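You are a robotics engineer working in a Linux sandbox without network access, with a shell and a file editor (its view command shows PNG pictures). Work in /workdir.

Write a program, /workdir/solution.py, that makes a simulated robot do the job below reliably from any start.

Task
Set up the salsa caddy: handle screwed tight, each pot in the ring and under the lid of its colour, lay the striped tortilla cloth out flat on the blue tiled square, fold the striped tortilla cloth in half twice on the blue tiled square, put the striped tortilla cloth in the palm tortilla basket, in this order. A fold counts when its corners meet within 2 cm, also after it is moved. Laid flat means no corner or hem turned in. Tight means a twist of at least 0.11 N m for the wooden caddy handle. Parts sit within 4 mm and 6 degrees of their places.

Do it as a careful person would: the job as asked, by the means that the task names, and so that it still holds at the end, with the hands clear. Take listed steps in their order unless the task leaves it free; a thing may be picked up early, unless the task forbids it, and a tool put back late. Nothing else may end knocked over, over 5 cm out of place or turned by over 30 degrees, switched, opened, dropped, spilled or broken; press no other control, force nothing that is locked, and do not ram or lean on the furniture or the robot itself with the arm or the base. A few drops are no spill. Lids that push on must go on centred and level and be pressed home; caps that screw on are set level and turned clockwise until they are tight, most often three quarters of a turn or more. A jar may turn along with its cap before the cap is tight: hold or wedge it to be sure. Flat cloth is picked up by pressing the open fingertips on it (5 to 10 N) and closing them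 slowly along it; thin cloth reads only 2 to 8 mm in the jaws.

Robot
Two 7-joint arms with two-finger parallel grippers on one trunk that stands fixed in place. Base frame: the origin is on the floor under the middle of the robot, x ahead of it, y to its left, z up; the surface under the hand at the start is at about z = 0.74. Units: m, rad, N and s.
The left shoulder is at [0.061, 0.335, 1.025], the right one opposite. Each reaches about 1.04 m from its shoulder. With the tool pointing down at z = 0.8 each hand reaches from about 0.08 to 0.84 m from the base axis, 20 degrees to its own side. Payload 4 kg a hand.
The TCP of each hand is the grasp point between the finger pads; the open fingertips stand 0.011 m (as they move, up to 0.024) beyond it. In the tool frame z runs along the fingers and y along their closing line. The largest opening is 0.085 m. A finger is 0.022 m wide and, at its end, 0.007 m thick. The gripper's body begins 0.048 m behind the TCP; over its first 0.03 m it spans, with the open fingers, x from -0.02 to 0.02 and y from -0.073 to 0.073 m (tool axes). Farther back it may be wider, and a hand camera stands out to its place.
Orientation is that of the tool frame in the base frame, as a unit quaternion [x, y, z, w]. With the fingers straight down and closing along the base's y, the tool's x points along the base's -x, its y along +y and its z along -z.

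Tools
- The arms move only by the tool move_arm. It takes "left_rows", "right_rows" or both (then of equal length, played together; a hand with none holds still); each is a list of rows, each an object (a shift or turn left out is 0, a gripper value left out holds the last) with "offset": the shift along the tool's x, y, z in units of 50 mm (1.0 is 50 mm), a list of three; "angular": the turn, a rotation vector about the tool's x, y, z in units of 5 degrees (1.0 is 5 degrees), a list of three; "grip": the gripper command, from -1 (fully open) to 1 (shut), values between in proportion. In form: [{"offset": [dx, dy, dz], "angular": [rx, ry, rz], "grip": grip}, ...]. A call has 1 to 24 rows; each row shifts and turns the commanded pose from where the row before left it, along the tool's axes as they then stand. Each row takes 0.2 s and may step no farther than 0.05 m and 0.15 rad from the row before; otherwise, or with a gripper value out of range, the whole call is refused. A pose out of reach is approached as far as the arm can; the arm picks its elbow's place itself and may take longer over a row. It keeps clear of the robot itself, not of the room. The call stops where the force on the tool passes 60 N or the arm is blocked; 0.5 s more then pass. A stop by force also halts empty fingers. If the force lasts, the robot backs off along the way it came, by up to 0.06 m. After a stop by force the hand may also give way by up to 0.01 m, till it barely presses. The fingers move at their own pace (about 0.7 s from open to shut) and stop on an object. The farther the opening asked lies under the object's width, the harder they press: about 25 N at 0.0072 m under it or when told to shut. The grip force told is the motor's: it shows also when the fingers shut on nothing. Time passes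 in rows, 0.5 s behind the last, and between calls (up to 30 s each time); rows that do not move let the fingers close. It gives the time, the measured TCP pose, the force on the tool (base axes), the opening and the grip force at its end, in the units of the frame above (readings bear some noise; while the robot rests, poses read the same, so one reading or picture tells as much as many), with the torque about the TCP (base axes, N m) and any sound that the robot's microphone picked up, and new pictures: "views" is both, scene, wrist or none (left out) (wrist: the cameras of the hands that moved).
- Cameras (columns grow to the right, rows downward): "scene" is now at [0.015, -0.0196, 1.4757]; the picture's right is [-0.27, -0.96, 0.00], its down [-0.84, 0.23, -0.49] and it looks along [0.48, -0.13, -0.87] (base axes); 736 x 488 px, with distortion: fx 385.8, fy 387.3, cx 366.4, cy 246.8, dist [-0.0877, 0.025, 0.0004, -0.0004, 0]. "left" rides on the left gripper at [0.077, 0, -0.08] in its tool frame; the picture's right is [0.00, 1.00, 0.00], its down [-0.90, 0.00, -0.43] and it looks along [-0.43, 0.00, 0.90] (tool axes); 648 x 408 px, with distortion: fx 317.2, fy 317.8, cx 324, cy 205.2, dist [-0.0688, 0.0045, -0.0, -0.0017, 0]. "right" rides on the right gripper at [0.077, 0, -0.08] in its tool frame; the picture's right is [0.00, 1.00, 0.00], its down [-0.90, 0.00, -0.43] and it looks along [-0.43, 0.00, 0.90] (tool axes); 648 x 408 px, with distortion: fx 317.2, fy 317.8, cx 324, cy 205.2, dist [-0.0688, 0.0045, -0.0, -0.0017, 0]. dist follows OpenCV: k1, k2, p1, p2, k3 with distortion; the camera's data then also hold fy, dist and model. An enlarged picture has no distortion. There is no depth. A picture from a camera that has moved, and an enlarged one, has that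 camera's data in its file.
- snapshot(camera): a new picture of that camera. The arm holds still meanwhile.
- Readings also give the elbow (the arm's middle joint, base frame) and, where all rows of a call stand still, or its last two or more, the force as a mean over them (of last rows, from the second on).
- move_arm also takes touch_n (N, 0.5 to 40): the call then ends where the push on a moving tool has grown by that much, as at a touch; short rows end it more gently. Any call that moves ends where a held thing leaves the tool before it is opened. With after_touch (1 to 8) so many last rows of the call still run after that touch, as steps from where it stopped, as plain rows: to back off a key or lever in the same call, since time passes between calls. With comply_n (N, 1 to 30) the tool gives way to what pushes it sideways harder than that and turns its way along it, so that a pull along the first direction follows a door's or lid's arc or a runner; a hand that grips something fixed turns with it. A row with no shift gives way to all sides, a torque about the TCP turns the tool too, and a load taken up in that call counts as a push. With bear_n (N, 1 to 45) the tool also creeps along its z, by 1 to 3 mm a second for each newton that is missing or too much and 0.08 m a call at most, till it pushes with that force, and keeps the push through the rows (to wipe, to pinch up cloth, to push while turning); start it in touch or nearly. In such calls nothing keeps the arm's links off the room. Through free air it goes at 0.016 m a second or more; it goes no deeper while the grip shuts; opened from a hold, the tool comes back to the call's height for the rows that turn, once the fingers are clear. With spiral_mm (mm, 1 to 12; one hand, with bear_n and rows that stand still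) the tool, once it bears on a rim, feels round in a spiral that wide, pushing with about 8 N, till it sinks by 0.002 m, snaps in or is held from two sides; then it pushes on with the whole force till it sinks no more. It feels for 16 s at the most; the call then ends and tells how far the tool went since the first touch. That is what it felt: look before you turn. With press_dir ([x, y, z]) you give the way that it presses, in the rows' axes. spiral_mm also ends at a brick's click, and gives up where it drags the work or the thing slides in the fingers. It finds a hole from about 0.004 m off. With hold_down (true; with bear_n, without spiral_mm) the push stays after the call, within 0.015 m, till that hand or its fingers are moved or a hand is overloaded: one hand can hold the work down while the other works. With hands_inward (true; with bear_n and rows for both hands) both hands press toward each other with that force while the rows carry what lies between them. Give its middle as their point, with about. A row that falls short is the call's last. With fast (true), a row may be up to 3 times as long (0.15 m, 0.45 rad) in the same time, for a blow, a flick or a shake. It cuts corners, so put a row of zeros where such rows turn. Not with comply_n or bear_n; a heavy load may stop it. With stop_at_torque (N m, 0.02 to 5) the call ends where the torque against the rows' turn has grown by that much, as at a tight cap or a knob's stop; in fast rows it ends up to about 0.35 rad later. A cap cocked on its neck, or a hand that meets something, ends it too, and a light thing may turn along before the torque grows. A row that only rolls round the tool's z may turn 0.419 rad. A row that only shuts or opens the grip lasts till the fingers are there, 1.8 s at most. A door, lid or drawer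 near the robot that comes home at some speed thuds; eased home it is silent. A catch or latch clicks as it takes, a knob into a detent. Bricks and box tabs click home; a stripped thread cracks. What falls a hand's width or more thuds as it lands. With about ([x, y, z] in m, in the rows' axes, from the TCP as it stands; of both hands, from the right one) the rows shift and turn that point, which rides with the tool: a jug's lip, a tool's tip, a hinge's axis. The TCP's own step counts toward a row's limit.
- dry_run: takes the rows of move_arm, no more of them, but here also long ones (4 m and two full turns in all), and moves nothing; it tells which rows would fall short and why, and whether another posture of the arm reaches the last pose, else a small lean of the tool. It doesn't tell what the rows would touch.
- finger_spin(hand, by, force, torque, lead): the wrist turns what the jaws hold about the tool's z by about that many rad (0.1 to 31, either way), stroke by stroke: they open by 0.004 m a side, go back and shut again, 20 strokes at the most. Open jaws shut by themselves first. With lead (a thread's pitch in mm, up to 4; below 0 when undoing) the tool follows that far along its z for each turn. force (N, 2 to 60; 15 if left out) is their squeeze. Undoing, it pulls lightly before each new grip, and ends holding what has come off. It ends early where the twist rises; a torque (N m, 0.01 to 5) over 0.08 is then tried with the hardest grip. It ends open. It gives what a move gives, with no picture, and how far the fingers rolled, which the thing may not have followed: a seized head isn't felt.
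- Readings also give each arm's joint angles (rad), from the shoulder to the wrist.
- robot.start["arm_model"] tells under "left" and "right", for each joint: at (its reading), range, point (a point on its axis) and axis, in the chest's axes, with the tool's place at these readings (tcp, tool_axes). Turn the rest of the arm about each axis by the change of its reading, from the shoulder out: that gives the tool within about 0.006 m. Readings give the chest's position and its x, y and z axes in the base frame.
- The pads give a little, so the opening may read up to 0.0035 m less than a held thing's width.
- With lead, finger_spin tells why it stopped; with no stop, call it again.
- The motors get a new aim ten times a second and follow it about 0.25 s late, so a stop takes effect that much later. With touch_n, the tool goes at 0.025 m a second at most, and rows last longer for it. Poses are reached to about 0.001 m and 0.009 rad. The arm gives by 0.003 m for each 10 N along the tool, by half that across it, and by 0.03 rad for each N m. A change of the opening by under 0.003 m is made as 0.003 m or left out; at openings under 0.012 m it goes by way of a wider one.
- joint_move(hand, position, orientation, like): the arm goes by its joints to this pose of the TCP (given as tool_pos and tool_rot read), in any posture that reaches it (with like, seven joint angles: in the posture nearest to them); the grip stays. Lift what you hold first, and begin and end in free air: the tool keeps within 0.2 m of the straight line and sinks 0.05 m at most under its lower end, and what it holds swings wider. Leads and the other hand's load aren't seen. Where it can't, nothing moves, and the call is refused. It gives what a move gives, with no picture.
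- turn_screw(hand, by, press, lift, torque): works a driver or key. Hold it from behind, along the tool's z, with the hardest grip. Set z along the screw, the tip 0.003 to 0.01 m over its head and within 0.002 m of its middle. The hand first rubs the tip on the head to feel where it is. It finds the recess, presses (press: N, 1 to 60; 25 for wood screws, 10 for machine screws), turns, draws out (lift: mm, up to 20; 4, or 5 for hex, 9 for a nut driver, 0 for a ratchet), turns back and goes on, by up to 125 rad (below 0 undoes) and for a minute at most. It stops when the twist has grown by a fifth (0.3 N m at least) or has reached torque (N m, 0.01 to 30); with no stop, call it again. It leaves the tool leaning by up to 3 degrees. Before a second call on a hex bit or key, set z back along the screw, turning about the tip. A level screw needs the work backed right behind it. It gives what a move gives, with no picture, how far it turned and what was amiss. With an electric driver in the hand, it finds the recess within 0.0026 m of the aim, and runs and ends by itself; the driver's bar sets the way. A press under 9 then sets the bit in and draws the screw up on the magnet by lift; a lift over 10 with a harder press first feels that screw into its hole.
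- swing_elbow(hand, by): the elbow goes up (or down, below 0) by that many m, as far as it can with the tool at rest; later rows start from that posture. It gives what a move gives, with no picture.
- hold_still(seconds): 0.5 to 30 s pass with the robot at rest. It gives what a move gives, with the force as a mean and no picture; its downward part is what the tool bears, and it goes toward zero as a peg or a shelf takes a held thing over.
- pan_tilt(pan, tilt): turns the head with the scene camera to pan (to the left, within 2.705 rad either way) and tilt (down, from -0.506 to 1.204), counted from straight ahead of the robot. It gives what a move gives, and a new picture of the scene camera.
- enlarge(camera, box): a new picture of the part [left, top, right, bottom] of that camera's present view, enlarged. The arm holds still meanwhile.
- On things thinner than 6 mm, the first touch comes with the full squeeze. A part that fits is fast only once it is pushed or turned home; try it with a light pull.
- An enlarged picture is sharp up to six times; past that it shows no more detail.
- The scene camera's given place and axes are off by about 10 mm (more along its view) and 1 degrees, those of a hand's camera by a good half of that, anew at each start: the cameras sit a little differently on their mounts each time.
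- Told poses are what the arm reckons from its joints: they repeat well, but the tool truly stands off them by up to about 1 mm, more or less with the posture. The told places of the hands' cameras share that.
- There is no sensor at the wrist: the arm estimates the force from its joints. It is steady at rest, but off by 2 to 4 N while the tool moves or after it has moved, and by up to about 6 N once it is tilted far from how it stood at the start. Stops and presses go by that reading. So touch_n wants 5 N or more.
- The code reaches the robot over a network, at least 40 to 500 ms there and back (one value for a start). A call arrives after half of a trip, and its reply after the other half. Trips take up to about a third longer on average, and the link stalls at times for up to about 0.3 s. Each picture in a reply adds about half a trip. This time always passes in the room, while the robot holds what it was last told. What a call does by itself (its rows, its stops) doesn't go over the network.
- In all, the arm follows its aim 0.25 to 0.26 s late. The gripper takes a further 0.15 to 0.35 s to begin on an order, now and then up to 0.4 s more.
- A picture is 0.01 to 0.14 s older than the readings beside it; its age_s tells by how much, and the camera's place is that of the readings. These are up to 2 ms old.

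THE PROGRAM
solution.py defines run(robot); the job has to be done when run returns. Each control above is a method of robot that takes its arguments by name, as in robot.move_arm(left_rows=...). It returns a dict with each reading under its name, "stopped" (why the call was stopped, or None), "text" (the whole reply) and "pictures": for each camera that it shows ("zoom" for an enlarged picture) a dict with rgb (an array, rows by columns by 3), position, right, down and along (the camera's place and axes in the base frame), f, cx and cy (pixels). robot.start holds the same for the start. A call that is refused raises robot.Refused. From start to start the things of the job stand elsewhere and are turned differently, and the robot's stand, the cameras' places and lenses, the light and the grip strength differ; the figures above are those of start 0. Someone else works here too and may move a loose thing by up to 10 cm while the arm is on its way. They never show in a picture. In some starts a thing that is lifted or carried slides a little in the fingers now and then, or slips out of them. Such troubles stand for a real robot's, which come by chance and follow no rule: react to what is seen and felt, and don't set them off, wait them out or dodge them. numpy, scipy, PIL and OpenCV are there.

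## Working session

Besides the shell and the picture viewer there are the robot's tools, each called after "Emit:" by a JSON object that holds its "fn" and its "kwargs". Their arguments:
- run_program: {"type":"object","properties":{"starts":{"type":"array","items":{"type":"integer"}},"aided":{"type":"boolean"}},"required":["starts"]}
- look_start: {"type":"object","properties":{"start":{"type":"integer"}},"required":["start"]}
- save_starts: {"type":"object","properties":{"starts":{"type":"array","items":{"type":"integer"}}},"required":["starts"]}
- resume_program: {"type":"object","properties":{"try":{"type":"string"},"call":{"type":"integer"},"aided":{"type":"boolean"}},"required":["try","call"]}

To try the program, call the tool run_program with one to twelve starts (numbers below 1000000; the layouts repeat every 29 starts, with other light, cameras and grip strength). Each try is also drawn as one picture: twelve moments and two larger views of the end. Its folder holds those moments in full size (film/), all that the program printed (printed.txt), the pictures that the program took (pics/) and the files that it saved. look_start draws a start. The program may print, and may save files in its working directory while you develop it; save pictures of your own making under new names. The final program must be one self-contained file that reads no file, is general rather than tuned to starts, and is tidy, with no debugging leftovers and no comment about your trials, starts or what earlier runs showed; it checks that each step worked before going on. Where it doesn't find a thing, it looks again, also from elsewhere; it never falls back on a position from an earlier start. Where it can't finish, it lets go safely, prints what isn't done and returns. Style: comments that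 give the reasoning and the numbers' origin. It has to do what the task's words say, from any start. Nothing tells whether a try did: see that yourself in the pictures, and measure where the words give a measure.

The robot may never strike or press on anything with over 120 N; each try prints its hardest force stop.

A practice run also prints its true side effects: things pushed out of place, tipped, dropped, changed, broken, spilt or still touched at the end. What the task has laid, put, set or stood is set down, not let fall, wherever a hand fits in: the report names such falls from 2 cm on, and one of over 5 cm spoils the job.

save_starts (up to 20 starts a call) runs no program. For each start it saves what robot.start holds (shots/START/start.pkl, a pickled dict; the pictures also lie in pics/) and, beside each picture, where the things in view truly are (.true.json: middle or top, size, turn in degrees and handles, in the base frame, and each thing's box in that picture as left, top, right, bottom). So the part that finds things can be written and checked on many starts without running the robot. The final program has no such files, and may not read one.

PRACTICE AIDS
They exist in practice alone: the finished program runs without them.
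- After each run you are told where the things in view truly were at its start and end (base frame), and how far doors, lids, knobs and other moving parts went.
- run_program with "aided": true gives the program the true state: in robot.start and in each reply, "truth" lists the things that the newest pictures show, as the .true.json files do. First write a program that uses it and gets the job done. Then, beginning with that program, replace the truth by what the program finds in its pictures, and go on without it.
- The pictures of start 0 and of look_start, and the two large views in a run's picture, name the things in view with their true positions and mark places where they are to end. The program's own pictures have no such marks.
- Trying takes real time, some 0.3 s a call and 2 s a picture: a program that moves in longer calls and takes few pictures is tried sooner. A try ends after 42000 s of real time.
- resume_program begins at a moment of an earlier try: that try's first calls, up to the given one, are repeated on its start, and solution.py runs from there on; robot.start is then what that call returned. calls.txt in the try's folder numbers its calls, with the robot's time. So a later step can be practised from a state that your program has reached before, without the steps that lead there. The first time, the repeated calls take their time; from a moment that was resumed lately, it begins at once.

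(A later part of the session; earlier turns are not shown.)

```bash
cd /workdir/dev; wc -l src/*.py; cat src/55_grip.py
```

```text
  150 src/00_head.py
  148 src/10_camera.py
  194 src/20_motion.py
  237 src/30_parts.py
  311 src/40_caddy.py
  216 src/50_sheet.py
  174 src/55_grip.py
  341 src/60_cloth.py
   53 src/90_main.py
 1824 total
# ---------------------------------------------------------------- holding the cloth

PINCH = 0.04                # opening from which flat cloth buckles up surely, in a ridge 2 cm high
ARCH = 0.072                # from this one a loose lower layer, which the fingers don't drag, rises with the upper
HELD = 0.0009               # shut jaws read 0, or 0.0015 and more with cloth in them
CROSSED = 1.7               # the line between the hands can't turn farther: the forearms would meet
# A hand as balls (x, y, z, radius) in its tool frame, measured in pictures: fingers and their
# links, the camera and its bracket, the box opposite to that, the body and the wrist.
HAND_SHAPE = np.array([(0, 0.02, 0.008, 0.014), (0, -0.02, 0.008, 0.014), (0, 0.035, -0.025, 0.018),
                       (0, -0.035, -0.025, 0.018), (0, 0.045, -0.06, 0.025), (0, -0.045, -0.06, 0.025),
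                       (0.08, 0, -0.088, 0.024), (0.06, 0, -0.125, 0.025), (-0.042, 0, -0.085, 0.026),
                       (0, 0, -0.1, 0.045), (0, 0, -0.16, 0.05), (0, 0, -0.23, 0.06), (0, 0, -0.31, 0.07)])


def hand_balls(hand, pose):
    """The hand's balls in the base frame, and one more for the forearm, on its way to the shoulder."""
    balls = np.column_stack([pose[0] + HAND_SHAPE[:, :3] @ pose[1].T, HAND_SHAPE[:, 3]])
    return np.vstack([balls, balls[-1] + [*0.11 * unit(SHOULDER[hand][:2] - balls[-1, :2]), 0, -0.02]])


def tips_at(hand, xy, height, yaw, lean=(0, 0, 0)):
    """The pose that has the fingertips at this place; on the table, level with each other if it can be."""
    arguments = hand, above(xy, height), pointing_down(yaw, lean), (0, 0, fingertips(PINCH / 2))
    pose = within_reach(*arguments, level_jaws=height < 0.03 and abs(arguments[2][2, 1]) < 0.01)
    return pose if pose[1][2, 2] < -np.cos(0.62) else within_reach(*arguments)


def room(hand, pose, blocks):
    """The hand's gap to the blocks. A lean that lifts a fingertip off the table counts as no room."""
    gap = min(block.clearance(hand_balls(hand, pose)) for block in blocks)
    return min(gap, 0.2 - abs(pose[1][2, 1])) if (pose[0] + fingertips(0) * pose[1][:, 2])[2] < TABLE + 0.0075 else gap


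def press(rig, hands, force):
    """Bear on the table with the fingertips; the push takes a second or two to build up."""
    for _ in range(5):
        rig.move(Leg(dict.fromkeys(hands), rows=4), bear_n=force)
        if min(rig.force(hand)[2] for hand in hands) > force - 2:
            return


def level_with(rig, poses):
    """The poses, at the height at which the hands now bear on the table."""
    return {hand: (np.append(pos[:2], rig.pos(hand)[2]), rot) for hand, (pos, rot) in poses.items()}


def close_slowly(rig, goals, until, **options):
    """Close the jaws by about 4 mm a row, the least step that they make truly, on the way to the goals."""
    for _ in range(3):
        with contextlib.suppress(Slipped):      # cloth that gives way between the fingers is reported so too
            width = min(rig.opening(hand) for hand in goals)
            rig.move(Leg(goals, opening=(width, until), rows=max((width - until) // 0.0038, 1)), **options)
            return


def pinch(rig, goals, arch=False):
    """Press on the cloth and close along it, while the hands slide to their goals. The press is eased
    for the last 0.012 m, or the cloth would climb up outside the fingers. From a wide opening it rises
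    in an `arch`, which is taken 0.01 m over the table. The jaws shut in a step of their own, since they
    squeeze less the wider they stood when they met the cloth. Returns whether every hand has got some."""
    hands = list(goals)
    until, rise = (0.028, 0.012) if arch else (0.012, 0.0035)
    press(rig, hands, 6.5)
    close_slowly(rig, level_with(rig, goals), until, bear_n=6.5)
    for lift, width in ((rise, until), (0.001, 0.005), (0.001, 0)):
        close_slowly(rig, {hand: rig.shifted(hand, lift * UP) for hand in hands}, width)
        if arch: peek(rig)
    note("pinch", [rig.opening(hand) for hand in hands], [rig.state[hand + "_finger_force"] for hand in hands])
    return min(rig.opening(hand) for hand in hands) > HELD


def check_hold(rig, hands):
    if min(rig.opening(hand) for hand in hands) < HELD:
        raise Slipped("the cloth slipped out of the fingers")


def station(left, right, height=0.004):
    """Where two hands stand together: x and y of their middle, the direction that has the left hand
    on its left, their distance, the height of their fingertips, and how far they lean ahead."""
    return np.array([*(left + right) / 2, wrap(heading(left - right) - np.pi / 2), dist(left, right), height, 0])


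def altered(place, span=None, height=None):
    return np.array([*place[:3], place[3] if span is None else span, place[4] if height is None else height, place[5]])


def stations(frame, span, path):
    """The stations of a path that is given as (x in the frame, height) or (x, height, lean)."""
    return [np.array([*frame.world((x, 0)), frame.yaw, span, height, sum(lean)]) for x, height, *lean in path]


class Pair:
    """Both hands moving as one, their jaws closing across the line between them. Each has its
    camera on the outside or (flipped) on the inside, as suits the stations on its `route` best."""

    def __init__(self, rig, blocks, route):
        self.rig, self.blocks, self.place = rig, blocks, route[0]
        options = []
        for self.flips in itertools.product((0, np.pi), repeat=2):
            gaps, poses = zip(*map(self.stand, route))
            turns = np.unwrap([[wrist_turn(hand, pos, yaw_and_lean(rot)[0]) for hand, (pos, rot) in both.items()]
                               for both in poses], axis=0)
            options.append((min(*gaps, 0.05 * (3.15 - np.abs(turns).max())) - 1e-4 * sum(self.flips), self.flips))
        self.margin, self.flips = max(options)

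    def stand(self, place):
        """The least gap and the hands' poses at a station. The hands lean about their closing
        lines, no more than keeps them 0.015 m off each other and off what stands about."""
        frame, leans = Frame(place[:2], place[2]), np.arange(-0.45, 0.46, 0.05)
        yaws = place[2] + np.add(self.flips, (-np.pi / 2, np.pi / 2))
        poses = [[tips_at(hand, frame.world((0, SIDE[hand] * place[3] / 2)), place[4], yaw,
                          lean * pointing_down(yaw)[:, 1] + place[5] * np.append(frame.axes[1], 0))
                  for lean in leans] for hand, yaw in zip(HANDS, yaws)]
        left, right = (np.array([hand_balls(hand, pose) for pose in side]) for hand, side in zip(HANDS, poses))
        left, right = left[:, None, :, None], right[None, :, None, :]
        between = (np.linalg.norm(left[..., :3] - right[..., :3], axis=-1) - left[..., 3] - right[..., 3]).min(axis=(2, 3))
        free = np.minimum.outer(*([room(hand, pose, self.blocks) for pose in side] for hand, side in zip(HANDS, poses)))
        gaps, slant = np.minimum(np.minimum(between, free), 0.015), np.add.outer(leans ** 2, leans ** 2)
        best = np.unravel_index(np.argmax(gaps - 0.04 * slant), gaps.shape)
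        return gaps[best] - 0.01 * slant[best], {hand: side[number] for hand, side, number in zip(HANDS, poses, best)}

    def glide(self, route, speed=0.13, opening=None, **options):
        legs = []
        for place in route:
            steps = np.linspace(self.place, place, 2 + int(abs(place[2] - self.place[2]) / 0.24))[1:]
            legs += [Leg(self.stand(step)[1], speed if self.place[4] > 0.055 else speed / 2, opening) for step in steps]
            self.place = place
        return self.rig.move(*legs, **options)

    def come_down(self, opening=PINCH):
        """The hands turn while they are well apart, and above the caddy's handle (0.142 m)."""
        note("pair", self.place, self.flips, self.margin)
        if self.margin < 0:
            raise Trouble("there is no room for the hands at the cloth")
        self.glide([altered(self.place, max(self.place[3], 0.26), 0.19), altered(self.place, height=0.16),
                    altered(self.place, height=0.026),
                    altered(self.place, height=0.004 + fingertips(opening) - fingertips(PINCH))], 0.2, opening)

    def lift(self, height, then):
        self.glide([altered(self.place, height=height), then])
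        self.rig.move(Leg(dict.fromkeys(HANDS), rows=3))        # lets the cloth stop swinging
        note("lifted", [self.rig.opening(hand) for hand in HANDS])
        check_hold(self.rig, HANDS)

    def pinch(self, place, arch=False):
        self.place = place
        return pinch(self.rig, self.stand(place)[1], arch)

    def slide(self, place, force, **jaws):
        """Move with the fingertips pressed on: they grip the cloth better than the table does."""
        press(self.rig, HANDS, force)
        self.place = place
        self.rig.move(Leg(level_with(self.rig, self.stand(place)[1]), 0.04, **jaws), bear_n=force)

    def smooth_out(self, place, opening=PINCH):
        """Opening the jaws on the table draws the pinched ridge out flat."""
        with contextlib.suppress(Slipped):      # the ridge is meant to leave them
            self.slide(place, 8, opening=(0.004, opening), rows=8)
        self.leave()

    def let_go(self, opening):
        self.rig.move(Leg(dict.fromkeys(HANDS), opening=opening, rows=4))
        self.leave()

    def leave(self):
        """The jaws open on the way up, so that no crease stays wedged between them."""
        for place, opening in ((altered(self.place, height=0.025), None), (altered(self.place, height=0.16), PINCH),
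                               (altered(self.place, max(self.place[3], 0.26), 0.2), None)):
            try:
                self.glide([place], 0.2, opening)
            except Slipped:     # open fingers that come off the cloth can be reported so too
                self.glide([place], 0.2, opening)
```

```bash
cd /workdir/dev; cat src/60_cloth.py
```

```text
# ---------------------------------------------------------------- the cloth's steps

# Ways of laying hanging cloth down, as (x from where its middle is to lie, height of the fingertips).
# They begin at a shallow slope, so that the lower hem is dragged into trailing, and go on at
# 45 degrees, at which the cloth neither slides nor piles up.
LAY_WHOLE = [(-0.18, 0.258), (-0.09, 0.218), (0.058, 0.055), (0.088, 0.025), (0.076, 0.004)]
# A loose layer or a curled corner that lands on the slippery tiles tucks under all the same. Drawn
# up over the table's front edge, 0.215 m from the square's middle, or the basket's rim, it must trail.
WHOLE_OVER_EDGE = [(-0.255, 0.29, 0.3), (-0.255, 0.19, 0.3), (-0.09, 0.13), (0.05, 0.04)] + LAY_WHOLE[-2:]
FOLD_OVER_EDGE = [(-0.245, 0.175, 0.4), (-0.245, 0.06, 0.4), (-0.19, 0.025, 0.4), (0.04, 0.012, 0.4)]
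LAY_IN_BASKET = [(-0.115, 0.2), (-0.115, 0.145), (-0.025, 0.095), (0.057, 0.022), (0.066, 0.013)]
SLACK = 0.014               # a line of the cloth that is seen so much too short has a kink; a smooth one lacks up to 0.012
SHAPES = [(CLOTH, CLOTH), (CLOTH, CLOTH / 2), (CLOTH / 2, CLOTH / 2)]       # after 0, 1 and 2 folds


class ClothJob:
    """Spreads the cloth on the square, folds it twice and puts it in the basket."""

    def __init__(self, rig, square, caddy_centre):
        self.rig, self.square = rig, square
        self.stand_back()
        self.beside = [Block(Frame(caddy_centre), 2 * radius, radius, height)       # base with pots, knobs, handle
                       for radius, height in ((BASE_RADIUS, 0.065), (0.073, 0.085), (0.015, 0.143))]
        self.beside += find_board(rig.zoom(square.world((-0.08, -0.3)), 0.22), square)
        # The cloth has 0.027 m to spare on each side of the square; use them to leave the fingers room.
        hem = square.world(np.linspace((-CLOTH / 2, -CLOTH / 2), (CLOTH / 2, -CLOTH / 2), 30))
        crowding = 0.045 - min(block.outside(hem).min() for block in self.beside)
        self.spot = Frame(square.world((0, np.clip(crowding, 0, 0.014))), square.yaw)
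        note("board", [(square.local(b.frame.centre), b.straight) for b in self.beside[3:]], crowding)
        self.basket = None
        self.lead = np.zeros(2)     # the side at which the hem that was held last has come to lie

    @property
    def blocks(self):
        """What the hands must keep off: also all that stands 0.055 m or more behind the square."""
        return self.beside + [self.basket, Block(Frame(self.square.world((0.53, 0)), self.square.yaw), 0.6, 0, 0.27)]

    # ---- looking

    def stand_back(self):
        """Take both hands out of the head's view of the square."""
        rig = self.rig
        if min(rig.pos(hand)[2] for hand in HANDS) < TABLE + 0.19:
            rig.move(Leg({hand: within_reach(hand, *rig.raised(hand, 0.2)) for hand in HANDS}))
        rig.move(Leg({hand: reaching(hand, above((0.46, 0.6 * self.square.centre[1] + 0.38 * SIDE[hand]), 0.31), np.pi)
                      for hand in HANDS}))
        for hand in HANDS:
            rig.unwind(hand)

    def views_of(self, xy):
        """Views of a place left of the square: the head's, then the left hand's from two sides."""
        yield self.rig.zoom(xy, 0.3)
        for shift in (0.0, 0.08):
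            yield self.rig.look_from("left", xy + (shift, -shift), 0.45)

    def look_at_basket(self):
        near = self.square.world((-0.06, 0.32))
        for view in self.views_of(near):
            self.basket = find_basket(view, near)
            if self.basket:
                return
        raise Trouble("the basket was not seen")

    def look(self):
        """The cloth on and about the square, or None if it is not there."""
        self.stand_back()
        view = self.rig.zoom(self.square.world((0.02, 0.02)), 0.29)
        keep_look(view)
        try:
            return Sheet(view, Chart(self.square, (-0.21, 0.25), (-0.25, 0.3), 0.0015), self.beside)
        except Trouble:
            return None

    def lies_with(self, sheet, folds, shrunk=0.0):
        """Whether the cloth lies on the square in the shape that so many true folds give it. Layers
        that miss each other by the 2 cm allowed make a side 1 cm longer, and add 0.017 to the share
        that lies open. Pinches that were given up may have `shrunk` it by so much at each side."""
        return (sheet is not None and np.abs(self.square.local(sheet.edge)).max() < SQUARE / 2
                and np.abs(sheet.sides + shrunk - np.tile(SHAPES[folds], 2)).max() < (0.01 if folds else 0.016) + shrunk
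                and sheet.blunt.max() < (0.0115 if folds else 0.01)
                and (0.96 - 8 * shrunk) / 2 ** folds < sheet.open < 1 / 2 ** folds + 0.017)

    def lies_in_basket(self):
        self.stand_back()
        view = self.rig.look_from("left", self.basket.frame.centre, 0.33)
        keep_look(view)
        try:
            sheet = Sheet(view, Chart(self.basket.frame, (-0.14, 0.14), (-0.14, 0.14), 0.0015), (), 0.01, fabric_on_weave)
        except Trouble:
            return False
        note_sheet(self, sheet)
        return np.abs(sheet.sides - CLOTH / 2).max() < 0.02 and self.basket.outside(sheet.edge).max() < 0.005

    # ---- spreading

    def trail(self, xy, yaw, opening=PINCH):
        """Hang the cloth up by one place and drag it down across the square, which draws a corner out behind."""
        rig, hand = self.rig, "left"
        rig.move(Leg({hand: tips_at(hand, xy, 0.17, yaw)}, opening=opening), Leg({hand: tips_at(hand, xy, 0.014, yaw)}, 0.12))
        if not pinch(rig, {hand: tips_at(hand, xy, 0, yaw)}):
            raise Trouble("the pinch got no cloth")
        rig.go(hand, tips_at(hand, xy + 0.1 * (self.spot.centre - xy), 0.32, yaw), 0.18)
        self.drag_down(hand)

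    def drag_down(self, hand):
        start, end = self.spot.world([(-0.15, -0.07), (0.12, 0.1)])
        yaw = np.pi - 0.6 * SIDE[hand]
        self.rig.move(Leg({hand: tips_at(hand, self.spot.world((0.03, 0.08)), 0.41, yaw)}, 0.18),
                      Leg({hand: tips_at(hand, start, 0.39, yaw)}, 0.12))
        check_hold(self.rig, [hand])
        self.rig.move(*(Leg({hand: tips_at(hand, start + share * (end - start), 0.39 - 0.38 * share, yaw)}, 0.15)
                        for share in (0.25, 0.5, 0.75, 1)))
        self.rig.move(Leg({hand: None}, opening=PINCH, rows=4), Leg({hand: tips_at(hand, end, 0.2, yaw)}, 0.15))

    def trail_by_any(self, grips, opening=PINCH):
        """Trail the cloth by the first of these (place, yaw) at which the left hand has room."""
        for xy, yaw in grips:
            for turn in sorted((yaw, yaw + np.pi), key=lambda angle: abs(wrist_turn("left", xy, angle))):
                if room("left", tips_at("left", xy, 0, turn), self.blocks) > 0.012 and abs(wrist_turn("left", xy, turn)) < 2.7:
                    return self.trail(xy, turn, opening)
        raise Trouble("there is no room for a hand at the cloth")

    def fetch(self):
        """Bring the cloth to the square from wherever it lies."""
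        chart = Chart(self.square, (-0.22, 0.45), (-0.3, 0.6), 0.002)
        for view in self.views_of(self.square.world((0.12, 0.33))):
            stripes = find_stripes(view, chart, 0.03)
            if stripes is not None:
                break
        else:
            raise Trouble("the cloth was not seen")
        # Seen from straight above, the heap's unknown height no longer shifts it.
        closer = find_stripes(self.rig.look_from("left", stripes.mean(axis=0), 0.33), chart, 0.03)
        stripes = stripes if closer is None else closer
        middle = stripes.mean(axis=0) + 0.015 * unit(self.square.centre - stripes.mean(axis=0))
        self.trail_by_any(((xy, np.pi) for xy in [middle] + sorted(stripes[::10], key=lambda xy: dist(xy, middle))), 0.05)

    def plan_spread(self, places, inward):
        """The pair that takes the cloth by two places, and the direction (+1: away from the robot)
        in which it is then laid: the held hem goes first, so that its tuck opens outward."""
        plans = []
        for left, right in (places, places[::-1]):
            start = station(left, right)
            way = -np.sign(toward(start[2]) @ inward)
            if abs(start[2]) < CROSSED:
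                route = stations(self.spot, start[3], [(-0.19 * way, 0.3), (0.12 * way, 0.004)])
                plans.append((Pair(self.rig, self.blocks, [start] + route), way))
        return max(plans, key=lambda plan: plan[0].margin + 0.002 * plan[1])

    def spread(self, pair, way, over_edge):
        """Hang the cloth up by two places, draw it taut between them and lay it down on the square."""
        rig, span = self.rig, pair.place[3]
        pair.come_down()
        if not pair.pinch(pair.place):
            pair.smooth_out(pair.place)
            raise Trouble("a pinch got no cloth")
        hang = np.hypot(CLOTH, CLOTH - span)        # down to the farthest corner
        pair.lift(0.16, stations(self.spot, span, [(-0.04 * way, hang + 0.02)])[0])
        if span < CLOTH - 2 * INSET - 0.015:
            taut = pair.glide([altered(pair.place, CLOTH - 2 * INSET)], 0.015, touch_n=5)
            span = dist(*(rig.pos(hand) + fingertips(0) * rig.rot(hand)[:, 2] for hand in HANDS)) - 0.01 * taut
            note("stretched", taut, span, [rig.opening(hand) for hand in HANDS])
            check_hold(rig, HANDS)
            pair.glide([altered(pair.place, span)])
        path = [(way * x, z) for x, z in [(-0.19, hang - 0.008)] + LAY_WHOLE]
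        pair.glide(stations(self.spot, span, WHOLE_OVER_EDGE if over_edge else path))
        check_hold(rig, HANDS)
        # The last step back has brushed the hem outward; the hands go on and apart as they open.
        pair.smooth_out(stations(self.spot, span + 0.008, [(0.12 * way, 0.004)])[0])

    def pulls(self, sheet):
        """For each hem and diagonal: its number, how much it needs a pull, the places to press on,
        and where these must go to have it taut."""
        for side in range(4):
            ends = [side, (side + 1) % 4]
            first, second = sheet.corners[ends]
            hem, outward = Frame(first, heading(second - first)), toward(self.spot.yaw + (side + 1) * np.pi / 2)
            local = hem.local(sheet.edge)
            reach = local[np.abs(local[:, 1]) < 0.016, 0]
            low, high = reach.min(), reach.max()
            places = hem.world([(low - 0.003, 0.012), (high + 0.003, 0.012)])       # on its outermost 8 mm
            shares = 0.003 + np.maximum([low, dist(first, second) - high], 0)       # the blunter end goes farther
            apart = np.clip(CLOTH + 0.006 - (high - low), 0.012, 0.045) * shares / shares.sum() * [-1, 1]
            # A hem is also drawn out toward its place, the more urgently if the opposite one lies beyond its own.
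            short = CLOTH / 2 - 0.012 - (places - self.spot.centre) @ outward
            beyond = np.max((self.spot.centre - sheet.ends) @ outward) - CLOTH / 2
            yield (side, max(CLOTH - dist(*sheet.ends[ends]), beyond - 0.006), places,
                   places + np.outer(apart, hem.axes[0]) - np.outer(np.maximum(short, 0.002), hem.axes[1]))
        # With a short diagonal, the first fold's halves would miss each other lengthwise. Diagonals come last.
        for corner, inset in itertools.product((0, 1), (0.005, 0.025)):
            ends = sheet.ends[[corner, corner + 2]]
            lack, outward = np.sqrt(2) * CLOTH - dist(*ends), unit(ends - ends[::-1])
            yield 4 + corner, min(lack, SLACK), ends - inset * outward, ends + (min(lack, 0.03) / 2 - inset) * outward

    def stretch(self, sheet, done):
        """Make the most needed pull that is not yet `done`. That takes out pleats, and the kinks that
        pinches leave near corners, which no hanging undoes. Returns whether there was one to make."""
        for line, need, places, goals in sorted(self.pulls(sheet), key=lambda pull: -pull[1]):
            if need >= SLACK and line not in done:
                routes = [[station(*places[::order]), station(*goals[::order])] for order in (1, -1)]
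                pair, end = max(((Pair(self.rig, self.blocks, route), route[1]) for route in routes
                                 if abs(route[0][2]) < CROSSED), key=lambda plan: plan[0].margin)
                note("act", "S%d:%d%s" % (line, need * 1000, "" if pair.margin > 0.002 else "x"))
                if pair.margin > 0.002:
                    done.add(line)
                    pair.come_down(0.005)
                    pair.slide(end, 9)
                    pair.leave()
                    return True
        return False

    def open_further(self, sheet, idle):
        """Spread the cloth by its best handhold, or trail it if it has none. The hem that was held
        last may lie turned in, which can't be told by its looks; its marks are lowered. The more
        rounds have been `idle`, the more chance has a say, so that a vain choice is not made for ever."""
        luck = np.random.default_rng(len(sheet.edge))
        chance = 0.03 + idle * (0.06 if sheet.open < 0.75 else 0.03)
        inset = INSET - min(0.008, 0.004 * idle) * (sheet.open < 0.6)       # farther out, a pinch takes fewer layers
        nearly = sheet.open > 0.8       # then it is to go over the edge, which it can't by its near hem
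        holds = [(mark + 0.2 * min(self.lead @ inward, 0) - 0.25 * nearly * max(self.spot.axes[0] @ inward, 0)
                  + chance * luck.normal(), places, inward) for mark, places, inward in sheet.handholds(inset)]
        least, self.lead = 3 * chance * luck.random(), np.zeros(2)
        for mark, places, inward in sorted(holds, key=lambda hold: -hold[0])[:8]:
            if mark > least and dist(*places) > 0.075:
                pair, way = self.plan_spread(places, inward)
                note("hold", mark, self.square.local(places).tolist(), way, pair.margin)
                if pair.margin > 0.004:
                    self.lead = way * self.spot.axes[0]
                    return self.spread(pair, way, nearly and way > 0)
        tips = sorted(sheet.tips, key=lambda tip: -tip.true - 4 * dist(tip.point, sheet.centre) + 2 * chance * luck.normal())
        note("trail")
        return self.trail_by_any([(tip.point + 0.055 * tip.inward, heading(tip.inward) + np.pi / 2) for tip in tips]
                                 + [(sheet.centre, np.pi)])

    def flatten(self):
        best, idle, done = 0, 0, set()
        for _ in range(ROUNDS):
            sheet = self.look()
            self.look_at_basket()
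            note_sheet(self, sheet)
            try:
                if sheet is None or np.abs(self.square.local(sheet.centre)).max() > SQUARE / 2:
                    self.fetch()
                elif sheet.open > 0.78 and sheet.blunt.max() < 0.025 and self.stretch(sheet, done):
                    continue
                elif self.lies_with(sheet, 0):
                    return sheet
                else:
                    best, idle = (sheet.open, 0) if sheet.open > best + 0.03 or idle > 4 else (best, idle + 1)
                    done.clear()
                    self.open_further(sheet, idle)
            except Trouble as trouble:
                print(f"flatten: {trouble}")
                self.recover()
        raise Trouble("the cloth did not come to lie flat")

    def recover(self):
        """After a slip or a stop: lay down what a hand still holds, and free both hands."""
        rig = self.rig
        holding = [hand for hand in HANDS if HELD < rig.opening(hand) < 0.011 and rig.pos(hand)[2] > TABLE + 0.07][:1]
        free = [hand for hand in HANDS if hand not in holding]
        rig.move(Leg(dict.fromkeys(free), opening=PINCH, rows=4))
        rig.move(Leg({hand: within_reach(hand, *rig.raised(hand, 0.3 if holding else 0.2)) for hand in HANDS}))
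        apart = np.append(rig.pos("left")[:2] - rig.pos("right")[:2], 0)
        shift = unit(apart) * max(0.0, 0.28 - np.linalg.norm(apart)) / len(free)
        rig.move(Leg({hand: within_reach(hand, *rig.shifted(hand, SIDE[hand] * shift)) for hand in free}))
        for hand in free:
            rig.home(hand)
        for hand in holding:
            self.drag_down(hand)

    # ---- folding

    def carry_doubled(self, start, paths, opening, shift=(0, 0)):
        """Pinch the cloth at a station, let it hang from there, and lay it down along the paths,
        each of which comes with its frame. Returns whether both pinches got it."""
        route = [place for frame, path in paths for place in stations(frame, start[3] - 0.001, path)]
        pair = Pair(self.rig, self.blocks, [start, route[0], altered(route[-1], height=0.05)])
        pair.come_down(opening)
        if not pair.pinch(start + [*shift, 0, 0, 0, 0], arch=opening >= ARCH):
            pair.smooth_out(start, opening + 0.01)
            return False
        peek(self.rig)
        pair.lift(route[0][4], route[0])
        peek(self.rig)
        pair.glide(route[1:], 0.1)
        check_hold(self.rig, HANDS)
        pair.let_go(0.022)
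        return True

    def fold_first(self, sheet, wider):
        """A pinch holds the cloth doubled, so a hem that is carried over comes down turned in.
        Instead the cloth is pinched on the line of the fold: its halves then hang side by side,
        and are laid down together."""
        left, right = sheet.corners[[0, 1]].mean(axis=0), sheet.corners[[2, 3]].mean(axis=0)
        start = station(left + 0.026 * unit(right - left), right + 0.026 * unit(left - right))
        # They take a bend to the right about their inner end, which brings the next fold across the robot.
        pivot, yaw = self.square.world((-0.125, -0.1)), self.square.yaw
        bend = [Frame(pivot + 0.14 * toward(yaw + np.pi / 2 - turn), yaw - turn) for turn in np.linspace(0, 1.2, 7)]
        paths = [(Frame(self.square.world((0, 0.04)), yaw), FOLD_OVER_EDGE[:2]),
                 *((frame, [(0, 0.04, 0.2)]) for frame in bend), (bend[-1], [(0.035, 0.012, 0.1)])]
        return self.carry_doubled(start, paths, PINCH + wider)

    def fold_second(self, sheet, wider):
        """The left side is the open one. The farther apart the hands are, the less the layers turn
        on each other if that pinch takes more of one than of the other."""
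        left, right = sheet.corners[[0, 1]].mean(axis=0), sheet.corners[[2, 3]].mean(axis=0)
        start = station(left + 0.016 * unit(right - left), right + 0.016 * unit(left - right))
        return self.carry_doubled(start, [(self.spot, FOLD_OVER_EDGE)], ARCH + wider)

    def put_away(self, sheet, wider):
        """Take the packet by its last fold. The inner fingers stay in place while the outer ones
        push the fold up against them, so that the layers don't slide on each other."""
        self.look_at_basket()
        left, _, _, right = sheet.corners
        across, opening = unit(left - right), PINCH + wider
        start = station(left - 0.022 * across, right + 0.018 * across)
        start[:2] -= (opening / 2 - 0.017) * toward(start[2])
        return self.carry_doubled(start, [(self.basket.frame, LAY_IN_BASKET)], opening,
                                  (0.006 - opening / 2) * toward(start[2]))

    def do(self):
        """The three steps. A missed pinch leaves the cloth as it was, and is tried again with wider jaws."""
        try:
            sheet = self.flatten()
            for folds, step in enumerate((self.fold_first, self.fold_second, self.put_away)):
                for wider in (0, 0.005, 0.01):
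                    if not self.lies_with(sheet, folds, shrunk=wider):
                        raise Trouble(f"the cloth does not lie true after {folds} folds")
                    carried = step(sheet, wider)
                    note("act", "F%d%s" % (folds + 1, "" if carried else "x"))
                    sheet = self.look()
                    note_sheet(self, sheet)
                    if carried:
                        break
            if not self.lies_in_basket():
                raise Trouble("the cloth is not seen folded in the basket")
        except Trouble:
            self.recover()
            raise
```

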